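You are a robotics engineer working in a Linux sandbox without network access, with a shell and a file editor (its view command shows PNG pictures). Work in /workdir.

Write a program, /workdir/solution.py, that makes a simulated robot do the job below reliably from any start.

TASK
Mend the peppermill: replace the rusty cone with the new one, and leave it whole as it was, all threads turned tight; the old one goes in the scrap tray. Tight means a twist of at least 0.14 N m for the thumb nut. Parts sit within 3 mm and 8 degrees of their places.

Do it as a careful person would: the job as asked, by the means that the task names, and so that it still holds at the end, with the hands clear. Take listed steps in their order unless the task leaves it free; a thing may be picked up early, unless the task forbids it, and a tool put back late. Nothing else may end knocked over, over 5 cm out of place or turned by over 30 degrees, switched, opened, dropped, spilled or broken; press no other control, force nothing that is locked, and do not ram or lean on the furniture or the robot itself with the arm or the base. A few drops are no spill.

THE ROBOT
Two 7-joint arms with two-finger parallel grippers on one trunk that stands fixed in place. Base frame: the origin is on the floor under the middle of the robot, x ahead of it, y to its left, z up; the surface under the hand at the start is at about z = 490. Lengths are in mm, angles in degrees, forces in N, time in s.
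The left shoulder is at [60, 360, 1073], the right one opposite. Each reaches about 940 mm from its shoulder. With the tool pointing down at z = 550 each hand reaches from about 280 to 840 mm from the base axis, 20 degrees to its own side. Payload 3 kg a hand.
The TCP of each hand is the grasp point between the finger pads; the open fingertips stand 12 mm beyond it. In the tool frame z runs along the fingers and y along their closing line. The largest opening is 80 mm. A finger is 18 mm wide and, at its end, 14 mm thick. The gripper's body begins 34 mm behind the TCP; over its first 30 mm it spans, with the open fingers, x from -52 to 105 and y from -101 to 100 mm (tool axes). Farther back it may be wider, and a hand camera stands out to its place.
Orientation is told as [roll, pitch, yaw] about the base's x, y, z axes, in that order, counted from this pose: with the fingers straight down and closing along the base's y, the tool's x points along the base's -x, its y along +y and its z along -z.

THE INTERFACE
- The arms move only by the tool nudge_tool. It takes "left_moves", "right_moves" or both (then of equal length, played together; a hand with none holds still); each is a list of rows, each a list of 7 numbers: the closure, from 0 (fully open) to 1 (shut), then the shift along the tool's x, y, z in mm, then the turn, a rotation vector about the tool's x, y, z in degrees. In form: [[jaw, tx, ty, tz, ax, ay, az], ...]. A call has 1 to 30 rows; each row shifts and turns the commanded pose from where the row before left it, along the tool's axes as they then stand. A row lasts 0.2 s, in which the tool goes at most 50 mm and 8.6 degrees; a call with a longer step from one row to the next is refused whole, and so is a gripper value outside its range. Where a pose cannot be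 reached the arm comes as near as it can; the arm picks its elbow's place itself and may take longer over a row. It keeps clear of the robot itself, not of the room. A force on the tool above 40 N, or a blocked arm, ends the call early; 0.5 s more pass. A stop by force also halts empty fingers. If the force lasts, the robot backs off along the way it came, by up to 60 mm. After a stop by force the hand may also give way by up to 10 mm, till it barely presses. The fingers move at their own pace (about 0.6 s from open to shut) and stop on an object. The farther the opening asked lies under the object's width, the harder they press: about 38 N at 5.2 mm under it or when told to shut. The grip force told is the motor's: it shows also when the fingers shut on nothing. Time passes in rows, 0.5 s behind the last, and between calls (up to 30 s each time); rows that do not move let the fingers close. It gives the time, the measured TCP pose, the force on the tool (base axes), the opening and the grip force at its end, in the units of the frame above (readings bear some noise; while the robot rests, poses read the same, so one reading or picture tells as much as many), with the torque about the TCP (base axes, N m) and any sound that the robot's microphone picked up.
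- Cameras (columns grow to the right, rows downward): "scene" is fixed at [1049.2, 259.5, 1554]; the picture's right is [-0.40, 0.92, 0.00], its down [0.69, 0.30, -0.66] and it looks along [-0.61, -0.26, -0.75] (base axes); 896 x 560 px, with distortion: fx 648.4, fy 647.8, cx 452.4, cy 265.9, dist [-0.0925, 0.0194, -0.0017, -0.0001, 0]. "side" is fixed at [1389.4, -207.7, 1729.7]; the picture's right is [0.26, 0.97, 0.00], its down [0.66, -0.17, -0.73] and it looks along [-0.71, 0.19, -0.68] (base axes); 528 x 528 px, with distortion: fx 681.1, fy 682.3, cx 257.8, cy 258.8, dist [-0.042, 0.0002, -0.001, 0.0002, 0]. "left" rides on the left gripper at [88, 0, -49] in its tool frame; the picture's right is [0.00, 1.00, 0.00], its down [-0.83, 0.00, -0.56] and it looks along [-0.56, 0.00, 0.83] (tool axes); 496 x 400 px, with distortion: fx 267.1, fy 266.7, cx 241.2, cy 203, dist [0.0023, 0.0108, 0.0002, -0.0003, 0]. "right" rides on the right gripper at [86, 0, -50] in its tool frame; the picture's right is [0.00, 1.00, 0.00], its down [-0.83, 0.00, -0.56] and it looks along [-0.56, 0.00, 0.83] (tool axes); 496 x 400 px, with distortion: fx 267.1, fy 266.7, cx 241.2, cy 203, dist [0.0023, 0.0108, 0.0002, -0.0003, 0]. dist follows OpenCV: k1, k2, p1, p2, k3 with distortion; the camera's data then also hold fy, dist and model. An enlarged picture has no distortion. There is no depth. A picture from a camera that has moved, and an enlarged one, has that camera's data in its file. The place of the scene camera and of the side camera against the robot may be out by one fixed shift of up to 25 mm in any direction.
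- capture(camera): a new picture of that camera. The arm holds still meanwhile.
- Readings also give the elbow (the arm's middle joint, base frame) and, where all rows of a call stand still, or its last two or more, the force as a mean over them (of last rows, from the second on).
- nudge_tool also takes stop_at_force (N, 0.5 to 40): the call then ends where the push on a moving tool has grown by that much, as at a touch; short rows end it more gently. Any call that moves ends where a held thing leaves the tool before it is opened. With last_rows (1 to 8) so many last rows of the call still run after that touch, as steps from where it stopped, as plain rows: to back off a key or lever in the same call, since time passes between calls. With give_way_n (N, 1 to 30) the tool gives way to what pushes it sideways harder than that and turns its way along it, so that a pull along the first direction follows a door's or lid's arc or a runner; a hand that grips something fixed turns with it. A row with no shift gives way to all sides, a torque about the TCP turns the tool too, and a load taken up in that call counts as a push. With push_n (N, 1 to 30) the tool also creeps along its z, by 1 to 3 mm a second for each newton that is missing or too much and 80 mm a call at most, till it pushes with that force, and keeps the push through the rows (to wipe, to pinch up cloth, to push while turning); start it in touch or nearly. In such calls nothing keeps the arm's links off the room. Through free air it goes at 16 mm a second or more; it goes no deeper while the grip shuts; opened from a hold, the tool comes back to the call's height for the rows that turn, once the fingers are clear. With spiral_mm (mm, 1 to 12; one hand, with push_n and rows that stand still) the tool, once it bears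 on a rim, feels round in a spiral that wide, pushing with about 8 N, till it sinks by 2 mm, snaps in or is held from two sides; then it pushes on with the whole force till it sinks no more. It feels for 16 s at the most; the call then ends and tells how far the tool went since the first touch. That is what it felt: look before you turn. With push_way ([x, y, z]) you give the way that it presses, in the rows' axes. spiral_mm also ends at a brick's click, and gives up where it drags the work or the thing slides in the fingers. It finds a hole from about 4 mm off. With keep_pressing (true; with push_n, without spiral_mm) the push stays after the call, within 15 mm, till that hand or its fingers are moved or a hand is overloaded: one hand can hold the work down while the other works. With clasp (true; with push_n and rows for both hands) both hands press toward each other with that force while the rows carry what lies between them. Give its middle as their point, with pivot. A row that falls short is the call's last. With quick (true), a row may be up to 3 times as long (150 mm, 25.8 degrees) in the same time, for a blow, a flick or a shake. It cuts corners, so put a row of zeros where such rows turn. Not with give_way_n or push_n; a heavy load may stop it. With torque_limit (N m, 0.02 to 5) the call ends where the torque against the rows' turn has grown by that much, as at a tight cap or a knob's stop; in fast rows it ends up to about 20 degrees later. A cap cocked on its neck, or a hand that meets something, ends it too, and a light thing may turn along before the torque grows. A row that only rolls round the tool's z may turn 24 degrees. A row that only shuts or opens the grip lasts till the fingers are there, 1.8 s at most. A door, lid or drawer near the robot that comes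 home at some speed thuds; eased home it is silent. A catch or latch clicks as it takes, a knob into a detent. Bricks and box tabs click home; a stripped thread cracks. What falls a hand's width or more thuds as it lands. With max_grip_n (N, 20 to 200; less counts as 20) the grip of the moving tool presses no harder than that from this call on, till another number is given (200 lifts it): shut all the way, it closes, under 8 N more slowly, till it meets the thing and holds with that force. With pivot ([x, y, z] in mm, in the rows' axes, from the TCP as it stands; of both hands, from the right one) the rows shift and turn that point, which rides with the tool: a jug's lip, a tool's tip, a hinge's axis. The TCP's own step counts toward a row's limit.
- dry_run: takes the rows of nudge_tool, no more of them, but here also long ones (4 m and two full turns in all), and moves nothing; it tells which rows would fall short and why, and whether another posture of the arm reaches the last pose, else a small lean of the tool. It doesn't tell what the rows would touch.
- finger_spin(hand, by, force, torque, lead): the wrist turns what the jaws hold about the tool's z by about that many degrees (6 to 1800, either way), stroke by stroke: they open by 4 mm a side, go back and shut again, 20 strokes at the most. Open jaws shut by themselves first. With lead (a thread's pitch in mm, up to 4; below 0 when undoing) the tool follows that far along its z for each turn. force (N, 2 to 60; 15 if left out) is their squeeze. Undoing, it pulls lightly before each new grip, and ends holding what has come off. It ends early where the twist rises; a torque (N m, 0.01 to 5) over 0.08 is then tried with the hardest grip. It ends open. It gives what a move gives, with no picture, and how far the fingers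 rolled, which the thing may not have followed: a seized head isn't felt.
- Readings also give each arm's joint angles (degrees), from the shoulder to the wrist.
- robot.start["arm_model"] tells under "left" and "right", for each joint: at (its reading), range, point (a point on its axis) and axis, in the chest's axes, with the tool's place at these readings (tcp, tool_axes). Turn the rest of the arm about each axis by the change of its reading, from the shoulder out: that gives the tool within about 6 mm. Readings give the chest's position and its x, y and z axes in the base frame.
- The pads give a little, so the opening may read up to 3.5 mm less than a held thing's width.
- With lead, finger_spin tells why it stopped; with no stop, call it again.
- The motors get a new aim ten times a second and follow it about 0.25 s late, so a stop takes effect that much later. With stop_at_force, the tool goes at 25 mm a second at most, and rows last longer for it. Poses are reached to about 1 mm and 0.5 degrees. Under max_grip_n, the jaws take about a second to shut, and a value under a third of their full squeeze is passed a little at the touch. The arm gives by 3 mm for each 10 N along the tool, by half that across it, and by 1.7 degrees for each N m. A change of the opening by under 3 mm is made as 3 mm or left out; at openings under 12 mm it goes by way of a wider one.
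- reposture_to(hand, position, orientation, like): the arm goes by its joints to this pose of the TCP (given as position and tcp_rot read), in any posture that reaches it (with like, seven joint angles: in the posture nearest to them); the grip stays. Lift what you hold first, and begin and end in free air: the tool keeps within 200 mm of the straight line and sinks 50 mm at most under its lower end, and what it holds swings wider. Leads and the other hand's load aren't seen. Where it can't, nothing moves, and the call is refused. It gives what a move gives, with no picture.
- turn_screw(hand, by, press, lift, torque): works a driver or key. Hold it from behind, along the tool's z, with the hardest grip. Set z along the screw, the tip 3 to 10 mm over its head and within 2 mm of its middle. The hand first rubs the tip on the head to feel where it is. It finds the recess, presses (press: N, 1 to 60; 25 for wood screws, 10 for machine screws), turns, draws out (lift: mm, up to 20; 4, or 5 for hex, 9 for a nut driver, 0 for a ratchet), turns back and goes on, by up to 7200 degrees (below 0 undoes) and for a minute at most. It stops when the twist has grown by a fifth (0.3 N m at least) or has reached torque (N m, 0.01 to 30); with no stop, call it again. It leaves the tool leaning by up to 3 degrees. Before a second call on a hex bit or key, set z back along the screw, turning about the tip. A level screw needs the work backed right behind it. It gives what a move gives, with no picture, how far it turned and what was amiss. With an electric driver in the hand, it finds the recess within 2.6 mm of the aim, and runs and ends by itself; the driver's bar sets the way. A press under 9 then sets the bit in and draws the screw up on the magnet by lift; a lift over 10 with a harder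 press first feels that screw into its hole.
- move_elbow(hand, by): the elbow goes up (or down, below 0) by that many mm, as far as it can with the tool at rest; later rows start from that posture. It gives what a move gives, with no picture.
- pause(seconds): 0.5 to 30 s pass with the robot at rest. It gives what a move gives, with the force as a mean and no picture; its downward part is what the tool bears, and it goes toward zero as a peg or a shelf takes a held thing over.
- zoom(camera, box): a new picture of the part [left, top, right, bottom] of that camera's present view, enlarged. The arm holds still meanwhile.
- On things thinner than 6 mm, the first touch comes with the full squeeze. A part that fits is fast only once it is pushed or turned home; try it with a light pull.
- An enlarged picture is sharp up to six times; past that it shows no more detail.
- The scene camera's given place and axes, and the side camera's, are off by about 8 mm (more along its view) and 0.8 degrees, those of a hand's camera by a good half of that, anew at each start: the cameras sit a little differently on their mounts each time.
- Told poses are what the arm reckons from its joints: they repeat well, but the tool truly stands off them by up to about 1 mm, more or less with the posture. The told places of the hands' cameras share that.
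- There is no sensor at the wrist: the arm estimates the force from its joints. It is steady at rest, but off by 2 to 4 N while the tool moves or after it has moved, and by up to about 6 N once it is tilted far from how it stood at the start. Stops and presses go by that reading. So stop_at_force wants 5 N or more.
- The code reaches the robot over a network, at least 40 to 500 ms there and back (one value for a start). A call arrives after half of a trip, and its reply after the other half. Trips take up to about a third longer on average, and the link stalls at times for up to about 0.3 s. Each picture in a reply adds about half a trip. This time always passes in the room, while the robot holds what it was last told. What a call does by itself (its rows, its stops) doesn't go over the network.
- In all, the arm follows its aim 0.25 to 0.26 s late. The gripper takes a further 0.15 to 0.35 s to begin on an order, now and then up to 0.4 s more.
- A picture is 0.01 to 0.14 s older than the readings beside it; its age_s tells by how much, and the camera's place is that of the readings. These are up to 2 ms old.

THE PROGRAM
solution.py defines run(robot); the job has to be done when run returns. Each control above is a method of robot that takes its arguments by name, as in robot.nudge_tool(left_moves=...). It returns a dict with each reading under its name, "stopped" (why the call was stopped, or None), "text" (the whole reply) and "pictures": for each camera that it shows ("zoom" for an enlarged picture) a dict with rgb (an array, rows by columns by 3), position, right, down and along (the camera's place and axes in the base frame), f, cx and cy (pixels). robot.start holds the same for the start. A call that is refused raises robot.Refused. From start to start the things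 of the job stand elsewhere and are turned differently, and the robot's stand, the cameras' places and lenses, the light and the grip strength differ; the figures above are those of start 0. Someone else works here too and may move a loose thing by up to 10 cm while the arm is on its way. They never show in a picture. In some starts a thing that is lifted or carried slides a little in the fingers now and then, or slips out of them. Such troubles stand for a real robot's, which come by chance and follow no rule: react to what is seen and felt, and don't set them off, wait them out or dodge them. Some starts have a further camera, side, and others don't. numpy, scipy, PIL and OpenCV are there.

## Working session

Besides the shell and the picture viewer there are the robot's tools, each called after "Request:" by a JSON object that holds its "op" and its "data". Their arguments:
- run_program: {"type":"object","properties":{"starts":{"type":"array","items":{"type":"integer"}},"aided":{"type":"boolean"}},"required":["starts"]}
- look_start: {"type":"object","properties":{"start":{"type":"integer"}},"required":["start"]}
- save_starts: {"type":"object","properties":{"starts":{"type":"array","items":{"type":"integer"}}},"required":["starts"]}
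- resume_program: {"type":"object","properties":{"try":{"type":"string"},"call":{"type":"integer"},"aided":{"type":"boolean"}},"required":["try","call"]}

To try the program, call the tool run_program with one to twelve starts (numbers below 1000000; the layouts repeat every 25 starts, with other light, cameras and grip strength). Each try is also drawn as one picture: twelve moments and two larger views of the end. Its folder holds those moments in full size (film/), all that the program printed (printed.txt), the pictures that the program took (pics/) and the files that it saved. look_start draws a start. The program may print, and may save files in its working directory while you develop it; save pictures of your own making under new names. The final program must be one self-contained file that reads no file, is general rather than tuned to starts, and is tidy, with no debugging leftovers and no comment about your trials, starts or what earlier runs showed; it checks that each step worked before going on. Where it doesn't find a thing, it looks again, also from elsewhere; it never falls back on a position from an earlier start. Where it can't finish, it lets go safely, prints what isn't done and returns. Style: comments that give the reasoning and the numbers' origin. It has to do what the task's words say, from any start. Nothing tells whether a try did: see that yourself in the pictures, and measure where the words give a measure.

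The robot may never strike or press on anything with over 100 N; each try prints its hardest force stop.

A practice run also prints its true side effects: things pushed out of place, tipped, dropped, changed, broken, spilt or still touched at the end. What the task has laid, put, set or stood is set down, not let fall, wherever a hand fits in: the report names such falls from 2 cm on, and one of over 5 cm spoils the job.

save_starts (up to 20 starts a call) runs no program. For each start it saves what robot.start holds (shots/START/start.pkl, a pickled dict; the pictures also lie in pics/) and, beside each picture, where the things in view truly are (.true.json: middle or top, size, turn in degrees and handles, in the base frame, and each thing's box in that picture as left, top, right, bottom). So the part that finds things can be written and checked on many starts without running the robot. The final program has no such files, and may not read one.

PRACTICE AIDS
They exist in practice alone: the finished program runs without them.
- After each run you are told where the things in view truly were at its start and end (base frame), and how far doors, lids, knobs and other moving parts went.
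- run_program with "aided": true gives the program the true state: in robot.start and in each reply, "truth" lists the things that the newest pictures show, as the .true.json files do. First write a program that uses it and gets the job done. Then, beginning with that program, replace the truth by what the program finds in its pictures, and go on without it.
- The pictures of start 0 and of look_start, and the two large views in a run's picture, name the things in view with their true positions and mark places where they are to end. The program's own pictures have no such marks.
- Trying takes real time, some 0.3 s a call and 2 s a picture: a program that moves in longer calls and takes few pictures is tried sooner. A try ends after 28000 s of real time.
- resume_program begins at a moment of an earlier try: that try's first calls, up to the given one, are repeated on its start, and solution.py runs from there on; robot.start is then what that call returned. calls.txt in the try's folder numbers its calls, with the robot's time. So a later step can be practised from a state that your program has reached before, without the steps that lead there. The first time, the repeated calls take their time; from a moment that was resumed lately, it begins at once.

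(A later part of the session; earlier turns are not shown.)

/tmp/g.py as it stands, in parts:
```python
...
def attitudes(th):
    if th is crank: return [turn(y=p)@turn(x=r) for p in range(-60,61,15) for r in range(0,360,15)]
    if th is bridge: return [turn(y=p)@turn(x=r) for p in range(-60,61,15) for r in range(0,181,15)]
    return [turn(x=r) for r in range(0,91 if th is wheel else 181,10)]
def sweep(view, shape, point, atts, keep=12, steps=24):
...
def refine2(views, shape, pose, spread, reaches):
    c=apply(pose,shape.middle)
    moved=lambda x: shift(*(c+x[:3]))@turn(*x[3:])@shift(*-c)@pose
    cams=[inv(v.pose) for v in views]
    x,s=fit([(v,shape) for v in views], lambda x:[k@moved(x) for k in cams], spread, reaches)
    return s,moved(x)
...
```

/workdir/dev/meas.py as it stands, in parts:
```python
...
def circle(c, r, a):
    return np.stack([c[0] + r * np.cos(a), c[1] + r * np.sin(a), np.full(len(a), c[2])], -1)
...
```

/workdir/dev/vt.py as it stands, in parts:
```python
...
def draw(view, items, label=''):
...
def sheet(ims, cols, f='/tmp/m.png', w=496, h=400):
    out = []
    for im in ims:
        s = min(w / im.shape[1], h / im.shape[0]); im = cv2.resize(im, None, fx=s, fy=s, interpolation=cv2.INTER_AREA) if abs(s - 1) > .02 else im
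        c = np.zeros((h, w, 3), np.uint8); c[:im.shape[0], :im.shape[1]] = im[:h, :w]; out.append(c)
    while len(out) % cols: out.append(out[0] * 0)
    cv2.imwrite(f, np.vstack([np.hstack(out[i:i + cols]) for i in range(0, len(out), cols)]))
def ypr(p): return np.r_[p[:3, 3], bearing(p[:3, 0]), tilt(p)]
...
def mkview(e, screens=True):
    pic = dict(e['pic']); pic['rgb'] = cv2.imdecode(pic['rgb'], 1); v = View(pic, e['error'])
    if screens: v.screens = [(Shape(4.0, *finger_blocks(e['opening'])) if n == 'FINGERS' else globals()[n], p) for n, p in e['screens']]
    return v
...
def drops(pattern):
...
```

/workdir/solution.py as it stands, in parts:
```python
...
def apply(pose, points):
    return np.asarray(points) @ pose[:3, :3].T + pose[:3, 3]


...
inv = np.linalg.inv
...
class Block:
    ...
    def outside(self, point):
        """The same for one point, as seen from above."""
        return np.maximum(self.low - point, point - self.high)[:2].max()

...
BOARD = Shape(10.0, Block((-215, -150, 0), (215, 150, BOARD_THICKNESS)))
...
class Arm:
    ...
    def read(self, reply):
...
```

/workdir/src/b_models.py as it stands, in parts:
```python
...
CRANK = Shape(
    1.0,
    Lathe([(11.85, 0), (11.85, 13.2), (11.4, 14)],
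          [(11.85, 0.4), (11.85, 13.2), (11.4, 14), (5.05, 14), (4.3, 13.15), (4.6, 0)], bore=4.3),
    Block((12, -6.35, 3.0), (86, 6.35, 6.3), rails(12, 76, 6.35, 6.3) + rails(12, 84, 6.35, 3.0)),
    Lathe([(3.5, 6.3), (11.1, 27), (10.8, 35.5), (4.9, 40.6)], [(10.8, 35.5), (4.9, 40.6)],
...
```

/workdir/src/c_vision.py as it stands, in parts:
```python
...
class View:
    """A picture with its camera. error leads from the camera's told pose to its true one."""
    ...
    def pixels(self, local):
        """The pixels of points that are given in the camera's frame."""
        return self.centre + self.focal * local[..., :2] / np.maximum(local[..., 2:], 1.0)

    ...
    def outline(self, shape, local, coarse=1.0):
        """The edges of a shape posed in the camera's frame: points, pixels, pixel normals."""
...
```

```bash
cd /workdir && cat /tmp/g.py; echo ------; cat /tmp/a.py; echo ------; cat dev/vt.py; echo ------; cat dev/debug.py; echo -----; cat dev/p3.py dev/p4.py dev/h2.py dev/lg.sh dev/sub.py; ls runs
```

```text
exec(open('/workdir/dev/vt.py').read())
from numpy.lib.stride_tricks import sliding_window_view
TH={t.name:t for t in (nut,crank,wheel,bridge,old_cone,new_cone)}
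def attitudes(th):
    if th is crank: return [turn(y=p)@turn(x=r) for p in range(-60,61,15) for r in range(0,360,15)]
    if th is bridge: return [turn(y=p)@turn(x=r) for p in range(-60,61,15) for r in range(0,181,15)]
    return [turn(x=r) for r in range(0,91 if th is wheel else 181,10)]
def sweep(view, shape, point, atts, keep=12, steps=24):
    eye, camera, cell = view.pose[:3,3], inv(view.pose), shape.size/steps
    ticks = np.arange(-3*steps, 3*steps+1)*cell
    ground = point + np.stack(np.meshgrid(ticks, ticks, [0.0], indexing='ij'), -1)[:, :, 0]
    spots = view.pixels(apply(camera, ground)).astype(np.float32)+1
    px = cell*view.scale(point); disc = cv2.getStructuringElement(cv2.MORPH_ELLIPSE, (2*round(DI*px)+1,)*2)
    layers=[]
    for b in range(12):
        r = np.maximum((view.field(1.0)*np.exp(-2j*np.pi*b/12)).real,0).astype(np.float32)**EX
        r = cv2.GaussianBlur(cv2.dilate(r, disc),(0,0),BL*px)
        layers.append(cv2.remap(r, spots, None, cv2.INTER_LINEAR))
    windows = sliding_window_view(np.array(layers), (2*steps+1,)*2, axis=(1,2))
    facing = shift(*point); facing[:3,:3] = Rotation.align_vectors([eye-point], [[0,0,1]])[0].as_matrix()
    hits=[]
    for att in atts:
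        att = att @ shift(*-shape.middle)
        points, directions = shape.edges(apply(inv(facing@att), eye), 1.5*cell/shape.step)
        for spin in range(0,360,8):
            pose = facing @ turn(z=spin) @ att
            if shape.size>40 and abs(pose[2,0])>0.55: continue
            pixels, normals = view.project(camera@pose, points, directions)
            i,j = np.clip((view.at_height(pixels, point[2])-point)[:,:2].T/cell+2*steps+.5, 0, 4*steps).astype(int)
            b = np.round(np.arctan2(normals[:,1],normals[:,0])*12/np.pi).astype(int)%12
            _, u = np.unique((b//2*999+i//2)*999+j//2, return_index=True); b,i,j=b[u],i[u],j[u]
            w = (np.bincount(b)[b]**-DIV).astype(np.float32)
            score = (np.tensordot(w, windows[b,i,j],1)-BIAS*w.sum())/w.sum()**POW
            k = np.unravel_index(score.argmax(), score.shape)
            hits.append((score[k], shift(*((np.array(k)-steps)*cell)) @ pose))
    hits.sort(key=lambda h:-h[0]); out=[]
    for s,p in hits:
        if all(np.linalg.norm(apply(p,shape.middle)-apply(q,shape.middle))>4*cell or p[:3,2]@q[:3,2]<0.95 or (shape.size>40 and p[:3,0]@q[:3,0]<.95) for _,q in out):
            out.append((s,p))
            if len(out)>=keep: break
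    return out
BL=0.5; POW=0.5; DI=0.7; EX=2; BIAS=0.1; DIV=0.5
def refine2(views, shape, pose, spread, reaches):
    c=apply(pose,shape.middle)
    moved=lambda x: shift(*(c+x[:3]))@turn(*x[3:])@shift(*-c)@pose
    cams=[inv(v.pose) for v in views]
    x,s=fit([(v,shape) for v in views], lambda x:[k@moved(x) for k in cams], spread, reaches)
    return s,moved(x)
def err(th,p,t):
    tl=tilt(p); tt=t['tilt']
    if th is wheel: tl,tt=min(tl,180-tl),min(tt,180-tt)
    return np.linalg.norm(apply(p,th.shape.middle)-t['centre']), abs(tl-tt)
------
exec(open('/tmp/g.py').read())
D=drops('021_*'); rng=np.random.default_rng(0); ims=[]
for i in (3,8,13,16,20,25,30,33,22,5):
    e=D[i]
    th=TH[e['part']]; t=e['truth']; c=np.array(t['centre']); out=[]
    for p in [p for p in e['pics'] if p['margin'] not in (1000,100)][1:]:
        v=mkview(p); h=e['mill'][2,3]+(8 if c[2]<850 else 112)
        point=v.at_height(v.pixels(apply(inv(v.pose),[c])),h)[0]+np.r_[rng.uniform(-.4,.4,2)*th.shape.size,0]
        H=sweep(v,th.shape,point,attitudes(th))
        R=[refine2([v],th.shape,q,[8,8,8,10,10,10],(3,2,1.5,1,.6,.4)) for s,q in H]
        R=[(s*min(1,v.in_sight(th.shape,q)/.6),q) for s,q in R]
        k=max(range(len(R)),key=lambda k:R[k][0]); s,q=R[k]
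        v.screens=[]
        ims.append(draw(v,[(th.shape,q),(th.shape,H[0][1])],'%d %.2f'%(i,s)))
sheet(ims,5,w=372,h=300)
------
import sys, json, glob, pickle, time
exec(''.join(open(f'/workdir/src/{n}.py').read() for n in ('a_geometry', 'b_models', 'b2_parts', 'c_vision', 'd_arm', 'e_eyes')))
np.set_printoptions(suppress=True, precision=2, linewidth=170)
def loadpic(run, n):
    f = glob.glob(f'/workdir/runs/{run}/pics/{n:03d}_*.png')[0]; j = json.load(open(f[:-4] + '.json'))
    j = j.get('camera', j) if not 'position' in j else j
    j['rgb'] = cv2.imread(f)[:, :, ::-1]; return j
def draw(view, items, label=''):
    im = view.rgb[:, :, ::-1].copy()
    for shape, pose in items:
        P, uv, n = view.outline(shape, inv(view.pose) @ pose)
        if not len(P): continue
        s = view.scale(apply(pose, shape.middle)); tol = 2 * max(0.15 * s, .5)
        off, w = view.edges_near(uv, n, max(.4 * s, 1.6))
        for u, o, ww in zip(uv, off, w):
            cv2.circle(im, tuple(np.round(u * 8).astype(int).clip(-9999, 9999).tolist()), 9, (0, 255, 0) if ww > .4 and abs(o) < tol else (0, 0, 255), -1, cv2.LINE_AA, 3)
    cv2.putText(im, label, (4, 16), 0, .5, (255, 0, 255), 2)
    return im
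def sheet(ims, cols, f='/tmp/m.png', w=496, h=400):
    out = []
    for im in ims:
        s = min(w / im.shape[1], h / im.shape[0]); im = cv2.resize(im, None, fx=s, fy=s, interpolation=cv2.INTER_AREA) if abs(s - 1) > .02 else im
        c = np.zeros((h, w, 3), np.uint8); c[:im.shape[0], :im.shape[1]] = im[:h, :w]; out.append(c)
    while len(out) % cols: out.append(out[0] * 0)
    cv2.imwrite(f, np.vstack([np.hstack(out[i:i + cols]) for i in range(0, len(out), cols)]))
def ypr(p): return np.r_[p[:3, 3], bearing(p[:3, 0]), tilt(p)]
def load(run):
    f = open(f'/workdir/runs/{run}/log.pkl', 'rb'); L = []
    while True:
        try: e = pickle.load(f)
        except Exception: return L
        if isinstance(e, list): return e
        if e['pic'] is None: e['pic'] = L[-1]['pic']
        L.append(e)
def mkview(e, screens=True):
    pic = dict(e['pic']); pic['rgb'] = cv2.imdecode(pic['rgb'], 1); v = View(pic, e['error'])
    if screens: v.screens = [(Shape(4.0, *finger_blocks(e['opening'])) if n == 'FINGERS' else globals()[n], p) for n, p in e['screens']]
    return v
def multifit(V, shape, pose, spread, reaches=(3, 2, 1.5, 1, .6, .4)):
    x, s = fit([(v, shape) for v in V], lambda x: [inv(v.pose) @ varied(pose, x) for v in V], spread, reaches)
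    return s, varied(pose, x)
def drops(pattern):
    out = []
    for d in sorted(glob.glob(f'/workdir/runs/{pattern}')):
        f = open(d + '/drops.pkl', 'rb')
        while True:
            try: e = pickle.load(f)
            except Exception: break
            e['run'] = d.split('/')[-1]; out.append(e)
    return out
------


# =========================================================================== dev logging
import pickle, time as _time
np.set_printoptions(suppress=True, precision=2, linewidth=200)
import resource
T0 = _time.time(); PK = open('log.pkl', 'wb'); STATE = dict(t=0.0, calls=0, truth={})
NAMES = {id(MILL): 'MILL', id(TRAY): 'TRAY', id(CONE): 'CONE', id(BRIDGE): 'BRIDGE', id(WHEEL): 'WHEEL', id(CRANK): 'CRANK', id(NUT): 'NUT', id(BOARD): 'BOARD'}
def _p(p): return '[%.2f %.2f %.2f y%.1f t%.1f]' % (*p[:3, 3], bearing(p[:3, 0]), tilt(p))
OUT = open('log.txt', 'w')
def say(*a): print('%d|%.0f' % (STATE['calls'], STATE['t']), *a, file=OUT, flush=True)
class Spy:
    def __init__(s, robot): s.r = robot; s.start = robot.start; s.Refused = robot.Refused
    def __getattr__(s, k):
        f = getattr(s.r, k)
        def call(**kw):
            if _time.time() - T0 > STATE.get('limit', 2400): raise RuntimeError('watchdog')
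            r = f(**kw); STATE['calls'] += 1; STATE['t'] = r.get('time_s', STATE['t']); STATE['reply'] = r
            for o in r.get('truth') or []:
                if isinstance(o, dict) and 'centre' in o: STATE['truth'][o['name']] = o
            if k == 'nudge_tool':
                extra = [l for l in r['text'].split('\n') if not l.startswith(('left_', 'right_', 'chest', 'time_s', 'left joints', 'right joints', 'stops so far'))]; extra = [l.replace('the force on the tool changed by as much as was asked; the commanded pose now lies on the row\'s line, as far along as the tool got', 'TOUCH') for l in extra]
                rows = kw.get('left_moves') or kw.get('right_moves')
                h = 'left' if 'left_moves' in kw else 'right'
                say((' N%d' if h == 'left' else ' R%d') % len(rows), {a: b for a, b in kw.items() if not a.endswith('moves')} or '', r[h + '_position'], r[h + '_tcp_rot'], 'F', r[h + '_wrist_force'], 'Tz', r[h + '_wrist_torque'][2], 'o', r[h + '_opening'], r[h + '_gripper_force'], extra or '')
            return r
        return call
_vinit = View.__init__
def _vi(s, picture, error=np.eye(4)):
    _vinit(s, picture, error); s.picture, s.error, s.call = picture, error, STATE['calls']
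View.__init__ = _vi
def record(tag, view, shape, pose, share, **kw):
    pic = None
    if STATE.get('lastview') != view.call: pic = dict(view.picture); pic['rgb'] = cv2.imencode('.png', pic['rgb'])[1]
    STATE['lastview'] = view.call
    b = STATE.get('bench')
    pickle.dump(dict(tag=tag, call=view.call, pic=pic, error=view.error, shape=NAMES.get(id(shape), 'PADS'), pose=pose, share=share,
                    screens=[(NAMES.get(id(s), 'FINGERS'), p) for s, p in view.screens], tool=b.arm.pose.copy(), opening=b.arm.opening, truth=dict(STATE['truth']), mill=b.mill, board=b.board, **kw), PK); PK.flush()
_locate = locate
def locate(view, shape, poses, *a, **kw):
    import sys
    t = _time.time(); share, pose = _locate(view, shape, poses, *a, **kw); who = sys._getframe(1).f_code.co_name
    say('SEE', who, NAMES.get(id(shape), 'PADS'), '%.2f' % share, _p(pose), '%.1fs' % (_time.time() - t)); record(who, view, shape, pose, share)
    return share, pose
_binit = Bench.__init__
def _bi(s, robot): _binit(s, robot); STATE['bench'] = s
Bench.__init__ = _bi
_sinit = Setback.__init__
def _si(s, *a): _sinit(s, *a); say('SETBACK', *a)
Setback.__init__ = _si
_amove = Arm.move
def _am(s, *g):
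    r = _amove(s, *g); d = inv(g[-1]) @ s.pose
    if np.linalg.norm(d[:3, 3]) > 0.7 or tilt(d) > 0.4: say('RESID', d[:3, 3], round(tilt(d), 2))
    return r
Arm.move = _am
def wrapped(fn):
    def run(robot):
        import traceback
        try: fn(Spy(robot))
        except Exception: say(traceback.format_exc()); print('EXC', traceback.format_exc().strip().split('\n')[-1][-200:])
        finally: say('END rss', resource.getrusage(0).ru_maxrss // 1024, 'cpu %.0f' % _time.process_time(), 'real %.0f' % (_time.time() - T0))
    return run
_see_hold = Bench.see_hold
def _sh(s):
    h = s.hold.copy(); _see_hold(s); f = lambda h: np.r_[apply(h, [0, 0, s.held.grip]), Rotation.from_matrix((h @ DOWN)[:3, :3]).as_euler('zyx', degrees=True)]
    say('HOLD', s.held.name, f(h), '->', f(s.hold))
Bench.see_hold = _sh
_refine = refine
def refine(view, shape, pose, *a, **kw):
    import sys
    share, p = _refine(view, shape, pose, *a, **kw); who = sys._getframe(1).f_code.co_name
    if who == 'see_hold': say('SEE tight', NAMES.get(id(shape)), '%.2f' % share, _p(p)); record('tight', view, shape, p, share)
    return share, p
_insist = Handler.insist
def _in(s, step, *a):
    say('STEP', step.__name__, *[getattr(x, 'name', x) for x in a]); return _insist(s, step, *a)
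Handler.insist = _in
_lower = Handler.lower
def _lo(s, *a, **k):
    r = _lower(s, *a, **k); say('CONTACT %.2f' % r); return r
Handler.lower = _lo
_cal = Bench.calibrate
def _ca(b):
    _cal(b); say('CAL', b.error[:3, 3], Rotation.from_matrix(b.error[:3, :3]).as_rotvec(degrees=True), _p(b.mill))
Bench.calibrate = _ca
-----

_finit = Failure.__init__
def _fi(s, *a): _finit(s, *a); say('FAILURE', *a)
Failure.__init__ = _fi
for _n in ('stand_up', 'turn_over', 'pick_up', 'unload', 'find_lost', 'search'):
    def _w(f, n=_n):
        def g(s, *a, **k):
            say('DO', n, *[getattr(x, 'name', '') for x in a[:1]]); return f(s, *a, **k)
        g.__name__ = n
        return g
    _c = Handler if _n in Handler.__dict__ else Bench
    setattr(_c, _n, _w(getattr(_c, _n)))
_close = Handler.close_on
def _cl(s, part, pose, grasp):
    t = STATE['truth'].get(part.name) or STATE['truth'].get('mill ' + part.name) or {}
    say('GRASP', part.name, _p(pose), 'tool', s.arm.coordinates(grasp), 'truth', t.get('centre'), t.get('tilt')); return _close(s, part, pose, grasp)
Handler.close_on = _cl
run = wrapped(run)

# ---- dev fault injection: open the fingers at a random row of a carry
import random
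INJ = dict(n=0, max=4, p=0.4, rng=None, on=False)
_travel = Bench.travel
def _tr(s, goal):
    if INJ['rng'] is None: INJ['rng'] = random.Random(int(s.home[0, 3] * 100) + SEED)
    INJ['on'] = bool(s.held) and INJ['n'] < INJ['max'] and np.linalg.norm(goal[:3, 3] - s.arm.aim[:3, 3]) > 120 and INJ['rng'].random() < INJ['p'] and s.arm.side == 'left' and s.askew() < 25
    try: return _travel(s, goal)
    finally: INJ['on'] = False
Bench.travel = _tr
_play = Arm.play
def _pl(s, poses, **o):
    if not INJ['on']: return _play(s, poses, **o)
    INJ['on'] = False; INJ['n'] += 1
    k = INJ['rng'].randrange(0, min(len(poses), 27) - 2); rows = []
    for i, pose in enumerate(poses[:k + 3]):
        step = inv(s.aim) @ pose; s.aim = pose
        rows.append([1.0 if i < k else 1 - (s.opening + 10) / 80, *step[:3, 3].tolist(), *Rotation.from_matrix(step[:3, :3]).as_rotvec(degrees=True).tolist()])
    say('INJECT', STATE['bench'].held.name, k, 'of', len(poses), 'at', poses[min(k + 1, len(poses) - 1)][:3, 3] - STATE['bench'].mill[:3, 3])
    s.read(s.robot.nudge_tool(left_moves=rows)); s.read(s.robot.nudge_tool(left_moves=[[1, 0, 0, 0, 0, 0, 0]]))
    return 'injected'
Arm.play = _pl
SEED = 1

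import random
SEED = 0
DROPS = open('drops.pkl', 'wb')
def probe(robot):
    m = Mender(robot); rng = random.Random(int(m.home[0, 3] * 100) + SEED)
    m.other.move(shift(-100, -230, 0) @ m.other.aim)
    m.insist(m.calibrate); m.insist(m.take_stock)
    state = dict(on=False); _play = Arm.play
    def play(s, poses, **o):
        if not state['on']: return _play(s, poses, **o)
        state['on'] = False
        cut = rng.uniform(8, 110) if state['out'] else rng.uniform(0, 170)
        d = [apart(p @ m.hold, m.mill) for p in poses]
        k = next((i for i in range(len(d)) if (d[i] > cut if state['out'] else d[i] < cut)), len(d) - 1)
        k = max(k - 1, 0); rows = []
        for i, pose in enumerate((poses + poses[-1:] * 4)[:min(k + 4, 30)]):
            step = inv(s.aim) @ pose; s.aim = pose
            rows.append([1.0 if i < k else 1 - (s.opening + 12) / 80, *step[:3, 3].tolist(), *Rotation.from_matrix(step[:3, :3]).as_rotvec(degrees=True).tolist()])
        say('INJECT', m.held.name, state['out'], k, 'of', len(poses), 'cut %.0f' % cut)
        s.read(s.robot.nudge_tool(left_moves=rows)); s.read(s.robot.nudge_tool(left_moves=[[1, 0, 0, 0, 0, 0, 0]]))
        s.aim = s.pose
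        return 'injected'
    Arm.play = play
    first = rng.randrange(5)
    for n, part in enumerate((nut, crank, wheel, bridge, old_cone)):
        if n < first - 1: m.insist(m.park, part); continue
        try:
            m.take(part); m.see_hold(); goal, _ = m.free_place(part, UPRIGHT)
            state['out'] = rng.random() < 0.5; over = m.arm.aim
            if not state['out']: m.travel(shift(z=50) @ goal)
            state['on'] = True
            try: m.travel(shift(z=50) @ goal if state['out'] else shift(z=8) @ over)
            except Setback: pass
            m.held = None; last = m.lost.pop(part, None); m.arm.grip(40)
            robot.pause(seconds=2); STATE['truth'].clear()
            m.travel(m.vantage(m.mill[:3, 3], LOOK_HEIGHT + 15)); m.see_mill()
            robot.capture(camera='scene'); pics = []
            def shot(points, margin):
                v = m.look(points, margin); pic = dict(v.picture); pic['rgb'] = cv2.imencode('.png', pic['rgb'])[1]
                pics.append(dict(pic=pic, error=m.error, tool=m.arm.pose.copy(), opening=m.arm.opening, screens=[(NAMES.get(id(s), 'FINGERS'), p) for s, p in v.screens], margin=margin))
            truth = lambda: STATE['truth'].get(part.name) or STATE['truth'].get('mill ' + part.name)
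            for swing in (0, -130, 90):
                m.travel(m.vantage(m.mill[:3, 3], 290, swing)); shot([m.mill[:3, 3]], 1000); shot([m.mill[:3, 3] + [0, 0, 100]], 100)
                if truth(): shot([truth()['centre']], 1.5 * part.shape.size + 5)
            t = truth()
            if t:
                c = np.array(t['centre']); l = apply(inv(m.mill), c)
                say('LANDED', part.name, 'out' if state['out'] else 'in', l, 'r %.0f' % np.hypot(*l[:2]), t)
            else: say('LANDED', part.name, 'unseen')
            pickle.dump(dict(part=part.name, truth=t, pics=pics, mill=m.mill, board=m.board, last=last, stack={p.name: q for p, q in m.stack.items()}, loose={p.name: q for p, q in m.loose.items()}), DROPS); DROPS.flush()
            if t and np.hypot(*l[:2]) < 75 and l[2] > 60 and part is not old_cone:
                if rng.random() < 2: break
        except (Setback, Failure) as e:
            say('SKIP', part.name, e); break
run = wrapped(probe)
#!/bin/bash
# lg.sh run from to [grep -v pattern]
awk -F'|' -v a=$2 -v b=$3 '$1+0>=a && $1+0<=b' /workdir/runs/$1/log.txt | grep -v "${4:-RESID}" | sed -e "s/{'stop_at_force': \([0-9.]*\)}/sf\1/; s/'stopped in row \([0-9]*\) (left hand): TOUCH'/TOUCH\1/; s/, / /g; s/ [0-9.]*s$//" | cut -c1-${5:-170}
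import glob
def _find(a):
    hits = [f for f in sorted(glob.glob('/workdir/src/*.py')) for _ in range(open(f).read().count(a))]
    if len(hits) != 1: print('!!! NOT APPLIED', len(hits), repr(a[:90])); return None
    return hits[0]
def sub(a, b):
    f = _find(a)
    if f: s = open(f).read(); open(f, 'w').write(s.replace(a, b))
def between(a, b, new):
    f = _find(a)
    if f:
        s = open(f).read(); i = s.index(a); j = s.find(b, i + 1) if b else len(s)
        if j < 0: print('!!! NO END', repr(b)); return
        open(f, 'w').write(s[:i] + new + s[j:])
003_start0
004_start0
005_start0
006_start0
007_start0
008_start0
009_start0
009_start3
010_start0
010_start10
010_start16
010_start4
011_start0
011_start10
011_start4
012_start0
012_start3
013_start0
013_start10
013_start8
014_start0
014_start10
014_start8
015_start0
015_start10
015_start8
016_start0
016_start1
016_start2
016_start4
016_start6
016_start8
017_start11
017_start12
017_start13
017_start14
017_start15
017_start17
017_start18
017_start19
017_start23
017_start5
017_start7
017_start9
018_start20
018_start21
018_start22
018_start24
018_start25
018_start26
018_start27
018_start28
018_start29
018_start30
018_start31
018_start32
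019_start1000
019_start1001
019_start1002
019_start1003
019_start1004
019_start1005
019_start1006
019_start1007
019_start1008
019_start1009
020_start0
021_start0
021_start1
021_start11
021_start12
021_start13
021_start2
021_start3
021_start5
021_start6
021_start7
021_start8
021_start9
```

```bash
cd /workdir && cp /tmp/g.py dev/g_proto.py && cp dev/fallback_019.py solution.py && cat > /tmp/a.py <<'EOF'
exec(open('/workdir/dev/vt.py').read())
D=drops('021_*')
for i,e in enumerate(D):
    t=e['truth']
    if not t: print(i,e['run'],e['part'],'unseen'); continue
    c=np.array(t['centre']); l=apply(inv(e['mill']),c)
    edge=BOARD.pieces[0].outside(apply(inv(e['board']),c))
    print(i,e['run'][4:],e['part'],l.round(0),'wall %.0f'%(max(abs(l[0]),abs(l[1]))-64),'edge %.0f'%edge,'tilt',t['tilt'],'last',(apply(inv(e['mill']),e['last']).round(0) if e['last'] is not None else None), len(e['pics']))
print(D[0]['truth'])
EOF
python3 /tmp/a.py; grep -h "slipped" runs/01[6-9]_*/log.txt runs/019_*/printed.txt | sort | uniq -c | sort -rn | head -30
```

```text
0 start0 thumb nut [ 50.  57. 101.] wall -7 edge -52 tilt 90 last [ 71.  84. 191.] 9
1 start0 crank [ 20. 115.   5.] wall 51 edge -8 tilt 85 last [102. 147. 197.] 9
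2 start0 setting wheel [ -1.  -0. 137.] wall -63 edge -123 tilt 0 last [  0.   1. 190.] 9
3 start1 crank [-157.  118.   -2.] wall 93 edge 57 tilt 78 last [-89. 167. 198.] 9
4 start1 setting wheel [-64. 112.  -3.] wall 48 edge 13 tilt 24 last [ -9.  14. 190.] 9
5 start1 bridge [-35. 145.  -4.] wall 81 edge 32 tilt 23 last [-38.  69. 190.] 9
6 start1 rusty cone [-138.  214.   -3.] wall 150 edge 136 tilt 104 last [-44.  68. 222.] 9
7 start11 thumb nut [ -9. 100.  11.] wall 36 edge -98 tilt 0 last [ -0.   1. 200.] 9
8 start11 crank [-45. 188.   5.] wall 124 edge -5 tilt 81 last [-16. 212. 197.] 9
9 start11 setting wheel [ 8. 79. 17.] wall 15 edge -121 tilt 86 last [  1.   1. 190.] 9
10 start11 bridge [  3.  27. 121.] wall -37 edge -128 tilt 176 last [ -3.  42. 198.] 9
11 start12 thumb nut [-21. 113.  11.] wall 49 edge -74 tilt 0 last [ -5.  20. 199.] 9
12 start12 crank [-42.   0. 167.] wall -22 edge -124 tilt 7 last [-21. 105. 197.] 9
13 start13 crank [-51. 124.  -0.] wall 60 edge 29 tilt 78 last [-41. 182. 197.] 9
14 start13 setting wheel [ -8.  26. 113.] wall -38 edge -75 tilt 33 last [-43. 127. 197.] 9
15 start2 thumb nut [31. 96. 11.] wall 32 edge -67 tilt 0 last [ 25.  79. 199.] 9
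16 start2 crank [-20. 102.  13.] wall 38 edge -71 tilt 78 last [ 14.  42. 190.] 9
17 start2 setting wheel [ 78. 166.  -1.] wall 102 edge 11 tilt 28 last [ 25.  51. 190.] 9
18 start2 bridge [ 15.  33. 124.] wall -31 edge -132 tilt 0 last [  0.   0. 191.] 9
19 start5 thumb nut [-25. 105.  10.] wall 41 edge -95 tilt 0 last [ -5.  21. 199.] 9
20 start5 crank [-176.   37.   10.] wall 112 edge -83 tilt 165 last [ -0.  -0. 191.] 9
21 start5 setting wheel [ 10. 147.   4.] wall 83 edge -66 tilt 180 last [ -0.  -0. 190.] 9
22 start5 bridge [-37. 142.  12.] wall 78 edge -57 tilt 7 last [  0.   0. 191.] 9
23 start5 rusty cone [-28. 105.  29.] wall 41 edge -94 tilt 104 last [-44. 188. 229.] 9
24 start6 thumb nut [ 90. 150.  -3.] wall 86 edge 47 tilt 161 last [ 60.  81. 191.] 9
25 start6 crank [-148.   86.   24.] wall 84 edge -34 tilt 94 last [ 60.  82. 197.] 9
26 start6 setting wheel [  5.  27. 112.] wall -37 edge -91 tilt 146 last [ 36.  58. 198.] 9
27 start7 setting wheel [ 95. 106.   5.] wall 42 edge -39 tilt 0 last [ -0.  -0. 190.] 9
28 start7 bridge [  7.  33. 124.] wall -31 edge -142 tilt 0 last [ 36. 150. 198.] 9
29 start8 thumb nut [-40. 105.  10.] wall 41 edge -16 tilt 0 last [-30.  91. 191.] 9
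30 start8 crank [-157.  124.   -2.] wall 93 edge 60 tilt 78 last [-42. 128. 197.] 9
31 start8 setting wheel [-34. 134.  -2.] wall 70 edge 7 tilt 29 last [-22.  70. 190.] 9
32 start8 bridge [ -0.  -0. 123.] wall -64 edge -126 tilt 0 last [  1.   0. 192.] 9
33 start9 bridge [ 43. 151.   6.] wall 87 edge -74 tilt 0 last [ 17.  60. 191.] 9
34 start9 rusty cone [  1.  31. 119.] wall -33 edge -146 tilt 66 last [ 23. 148. 229.] 9
{'name': 'thumb nut', 'centre': [651.0, 76.0, 885.0], 'size': [27.0, 27.0, 22.0], 'yaw': -85.0, 'tilt': 90, 'foot_top_z': [870.0, 901.0]}
      2 Trying again: the thumb nut slipped out of the fingers.
      1 88|184 SETBACK the thumb nut slipped out of the fingers
      1 88|181 SETBACK the thumb nut slipped out of the fingers
      1 88|176 SETBACK the thumb nut slipped out of the fingers
      1 88|168 SETBACK the thumb nut slipped out of the fingers
      1 88|164 SETBACK the thumb nut slipped out of the fingers
      1 252|537 SETBACK the thumb nut slipped out of the fingers
      1 248|491 SETBACK the setting wheel slipped out of the fingers
      1 236|470 SETBACK the crank slipped out of the fingers
      1 228|476 SETBACK the thumb nut slipped out of the fingers
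      1 221|420 SETBACK the crank slipped out of the fingers
      1 203|406 SETBACK the bridge slipped out of the fingers
      1 190|392 SETBACK the setting wheel slipped out of the fingers
      1 188|416 SETBACK the bridge slipped out of the fingers
      1 186|387 SETBACK the new cone slipped out of the fingers
      1 185|375 SETBACK the rusty cone slipped out of the fingers
      1 173|319 SETBACK the bridge slipped out of the fingers
      1 172|353 SETBACK the rusty cone slipped out of the fingers
      1 172|347 SETBACK the bridge slipped out of the fingers
      1 171|359 SETBACK the new cone slipped out of the fingers
      1 157|337 SETBACK the rusty cone slipped out of the fingers
      1 155|366 SETBACK the new cone slipped out of the fingers
      1 155|318 SETBACK the crank slipped out of the fingers
      1 145|293 SETBACK the setting wheel slipped out of the fingers
      1 144|270 SETBACK the bridge slipped out of the fingers
      1 130|262 SETBACK the bridge slipped out of the fingers
      1 129|266 SETBACK the bridge slipped out of the fingers
      1 119|270 SETBACK the setting wheel slipped out of the fingers
      1 117|226 SETBACK the crank slipped out of the fingers
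      1 117|216 SETBACK the crank slipped out of the fingers
```

```bash
cd /workdir && cat > /tmp/a.py <<'EOF'
exec(open('/workdir/dev/vt.py').read())
D=drops('021_*'); ims=[]
for i in (1,3,8,13,16,20,25,30,12,5):
    e=D[i]
    for p in [p for p in e['pics'] if p['margin'] not in (1000,100)][:3]:
        v=mkview(p); ims.append(draw(v,[],'%d'%i))
sheet(ims,6,w=310,h=250)
EOF
python3 /tmp/a.py
```

```text
(no output)
```

View /tmp/m.png

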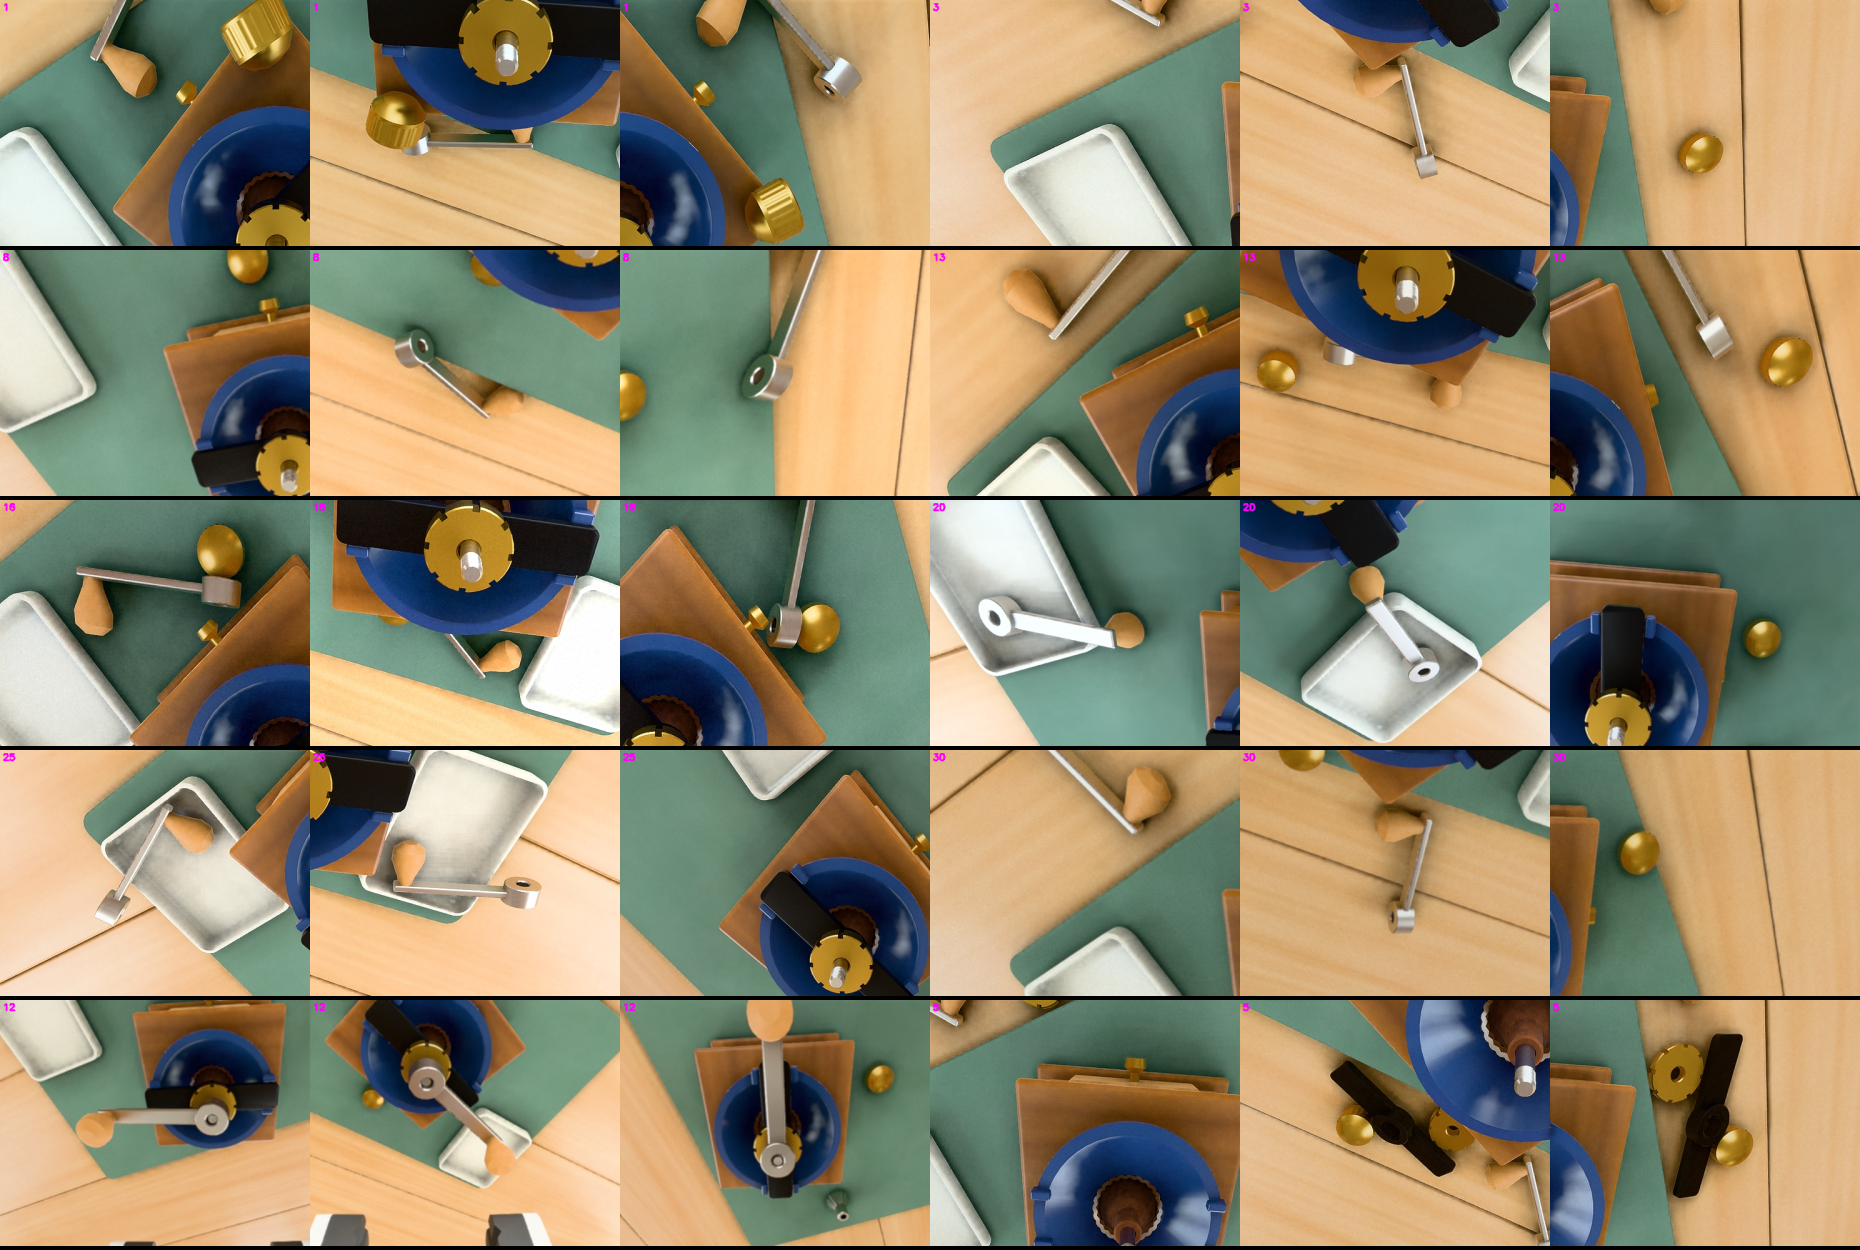

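```bash
cd /workdir && cat > /tmp/a.py <<'EOF'
exec(open('/tmp/g.py').read())
DIV=0.2
D=drops('021_*'); ims=[]
for i,ks in ((16,(0,1,2)),(25,(1,0)),(20,(0,1))):
    e=D[i]; th=crank; c=np.array(e['truth']['centre'])
    V=[mkview(p) for p in e['pics'] if p['margin'] not in (1000,100)]; V=[V[k] for k in ks]
    H=sweep(V[0],th.shape,c,attitudes(th))
    R=[refine2(V,th.shape,q,[8,8,8,10,10,10],(5,3,2,1.5,1,.6,.4)) for s,q in H]
    s,q=max(R,key=lambda r:r[0]); print(i,s,ypr(q),apply(q,CRANK.middle),c)
    for v in V[:2]:
        px=v.pixels(apply(inv(v.pose)@q,CRANK.points)); lo=np.maximum(px.min(0)-10,0).astype(int); hi=(px.max(0)+10).astype(int)
        big=View(dict(v.picture)) if hasattr(v,'picture') else None
        im=cv2.resize(v.rgb[:,:,::-1],None,fx=3,fy=3,interpolation=cv2.INTER_CUBIC)
        P,uv,n=v.outline(CRANK,inv(v.pose)@q)
        for u in uv: cv2.circle(im,tuple(np.round((u*3+1)*8).astype(int).tolist()),8,(0,0,255),-1,cv2.LINE_AA,3)
        ims.append(im[lo[1]*3:hi[1]*3,lo[0]*3:hi[0]*3])
sheet(ims,3,w=620,h=500)
EOF
python3 /tmp/a.py
```

```text
16 0.3680738838437926 [ 686.58   49.8   794.35 -119.89   75.95] [683.8    5.45 796.46] [682.   5. 797.]
25 0.4441336454712442 [ 725.66 -194.89  818.91  114.98   93.74] [ 727.86 -151.64  808.71] [ 726. -153.  808.]
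20 0.5852211767622215 [696.25 -41.97 806.56  67.52 165.36] [712.9   -1.85 796.92] [713.  -3. 795.]
```

View /tmp/m.png

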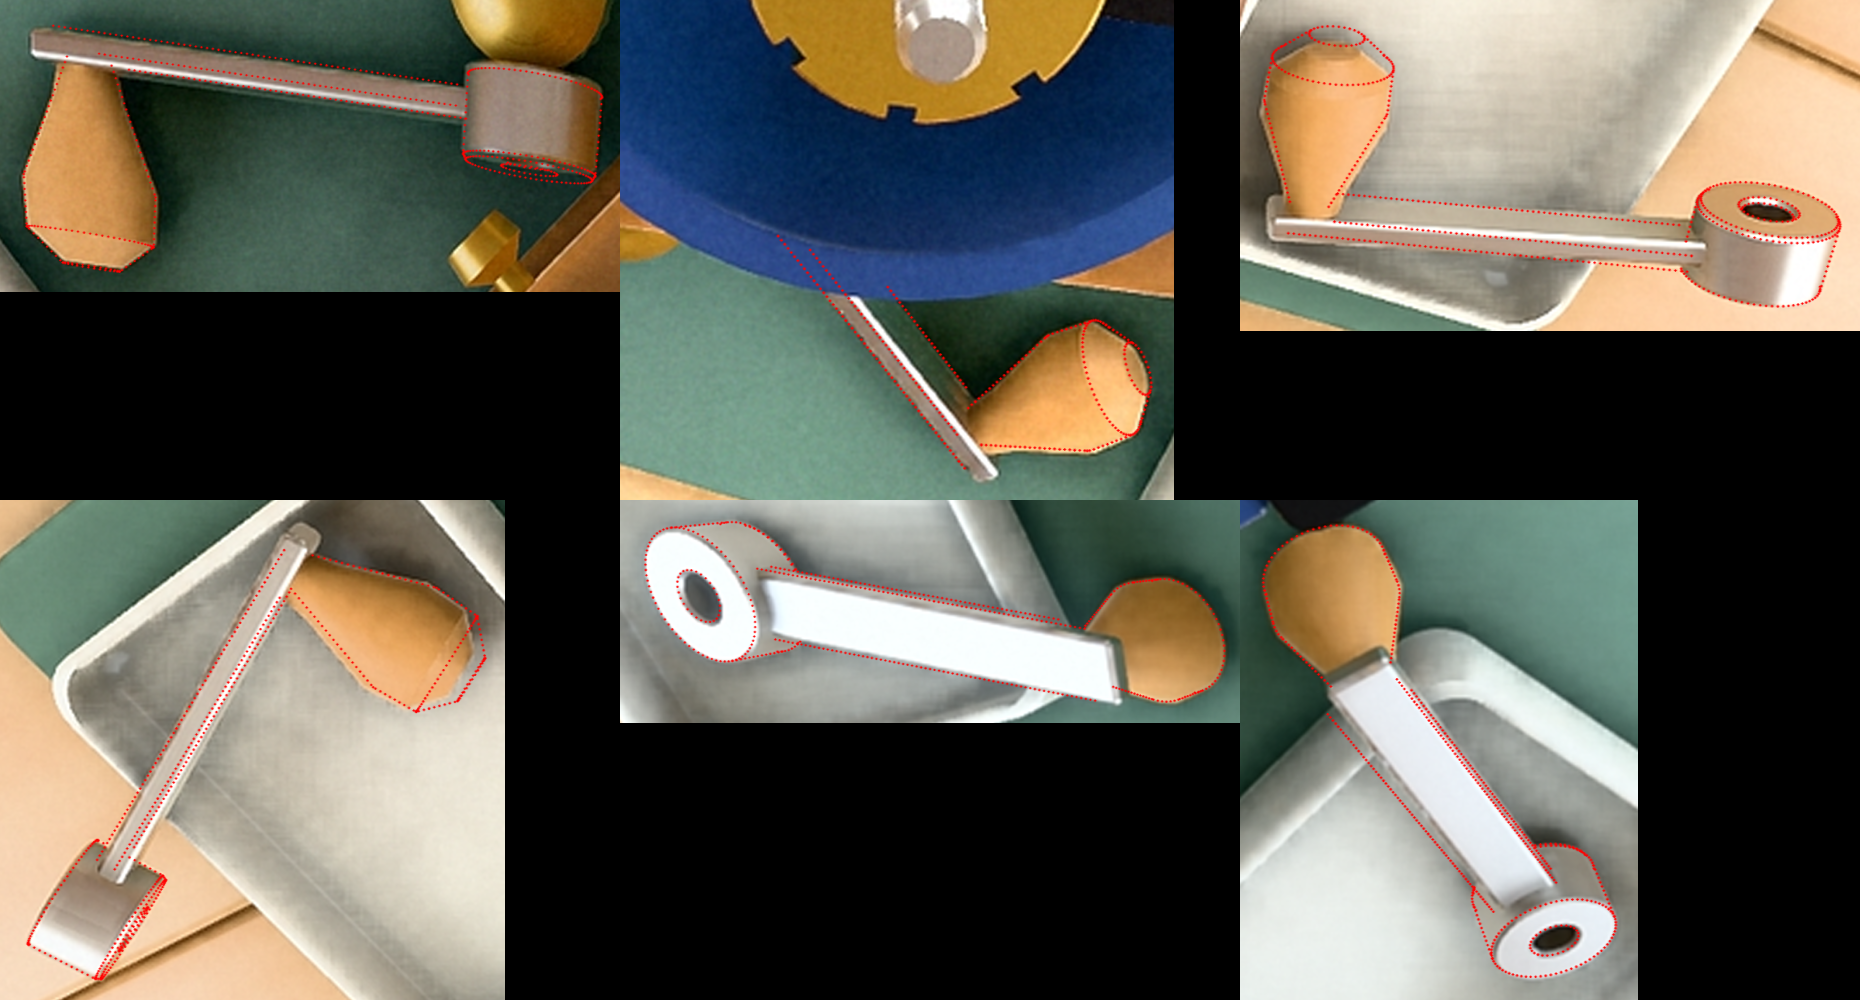

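```bash
cd /workdir && cat > /tmp/a.py <<'EOF'
exec(open('/tmp/g.py').read())
DIV=0.2
D=drops('021_*'); ims=[]; C=[]
for i,ks in ((16,(0,1,2)),(25,(1,0)),(20,(0,1)),(30,(1,0)),(12,(0,1,2)),(1,(2,0,1))):
    e=D[i]; th=crank; c=np.array(e['truth']['centre'])
    V=[mkview(p) for p in e['pics'] if p['margin'] not in (1000,100)]; V=[V[k] for k in ks]
    H=sweep(V[0],th.shape,c,attitudes(th))
    R=[refine2(V,th.shape,q,[8,8,8,10,10,10],(5,3,2,1.5,1,.6,.4)) for s,q in H]
    s,q=max(R,key=lambda r:r[0]); print(i,s,ypr(q),apply(q,CRANK.middle),c,e['truth']['tilt'],e['truth']['size'])
    C.append((i,ks,q))
pickle.dump(C,open('/tmp/C.pkl','wb'))
for i,k in ((16,0),(25,0),(25,1),(20,0),(20,1),(1,2)):
    e=D[i]; v=[mkview(p) for p in e['pics'] if p['margin'] not in (1000,100)][k]; q=[c[2] for c in C if c[0]==i][0]
    px=v.pixels(apply(inv(v.pose)@q,CRANK.points)); lo=np.maximum(px.min(0)-10,0).astype(int); hi=(px.max(0)+10).astype(int)
    im=cv2.resize(v.rgb[:,:,::-1],None,fx=3,fy=3,interpolation=cv2.INTER_CUBIC)
    ims.append(im[lo[1]*3:hi[1]*3,lo[0]*3:hi[0]*3])
sheet(ims,3,w=620,h=500)
EOF
python3 /tmp/a.py
```

```text
16 0.3680738838437926 [ 686.58   49.8   794.35 -119.89   75.95] [683.8    5.45 796.46] [682.   5. 797.] 78 [104.0, 23.0, 41.0]
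25 0.4441336454712442 [ 725.66 -194.89  818.91  114.98   93.74] [ 727.86 -151.64  808.71] [ 726. -153.  808.] 94 [104.0, 23.0, 41.0]
20 0.5852211767622215 [696.25 -41.97 806.56  67.52 165.36] [712.9   -1.85 796.92] [713.  -3. 795.] 165 [104.0, 23.0, 41.0]
30 0.3208581945279973 [551.86 -95.62 783.07  14.83  73.9 ] [585.43 -66.56 785.9 ] [586. -69. 783.] 78 [104.0, 23.0, 41.0]
12 0.5612782705729228 [ 738.66   91.43  937.97 -108.87    7.42] [725.13  51.8  952.99] [725.  51. 951.] 7 [104.0, 23.0, 41.0]
1 0.24402872464967093 [572.92  54.29 783.89 -59.4  121.43] [608.42  27.56 785.96] [608.  27. 789.] 85 [104.0, 23.0, 41.0]
```

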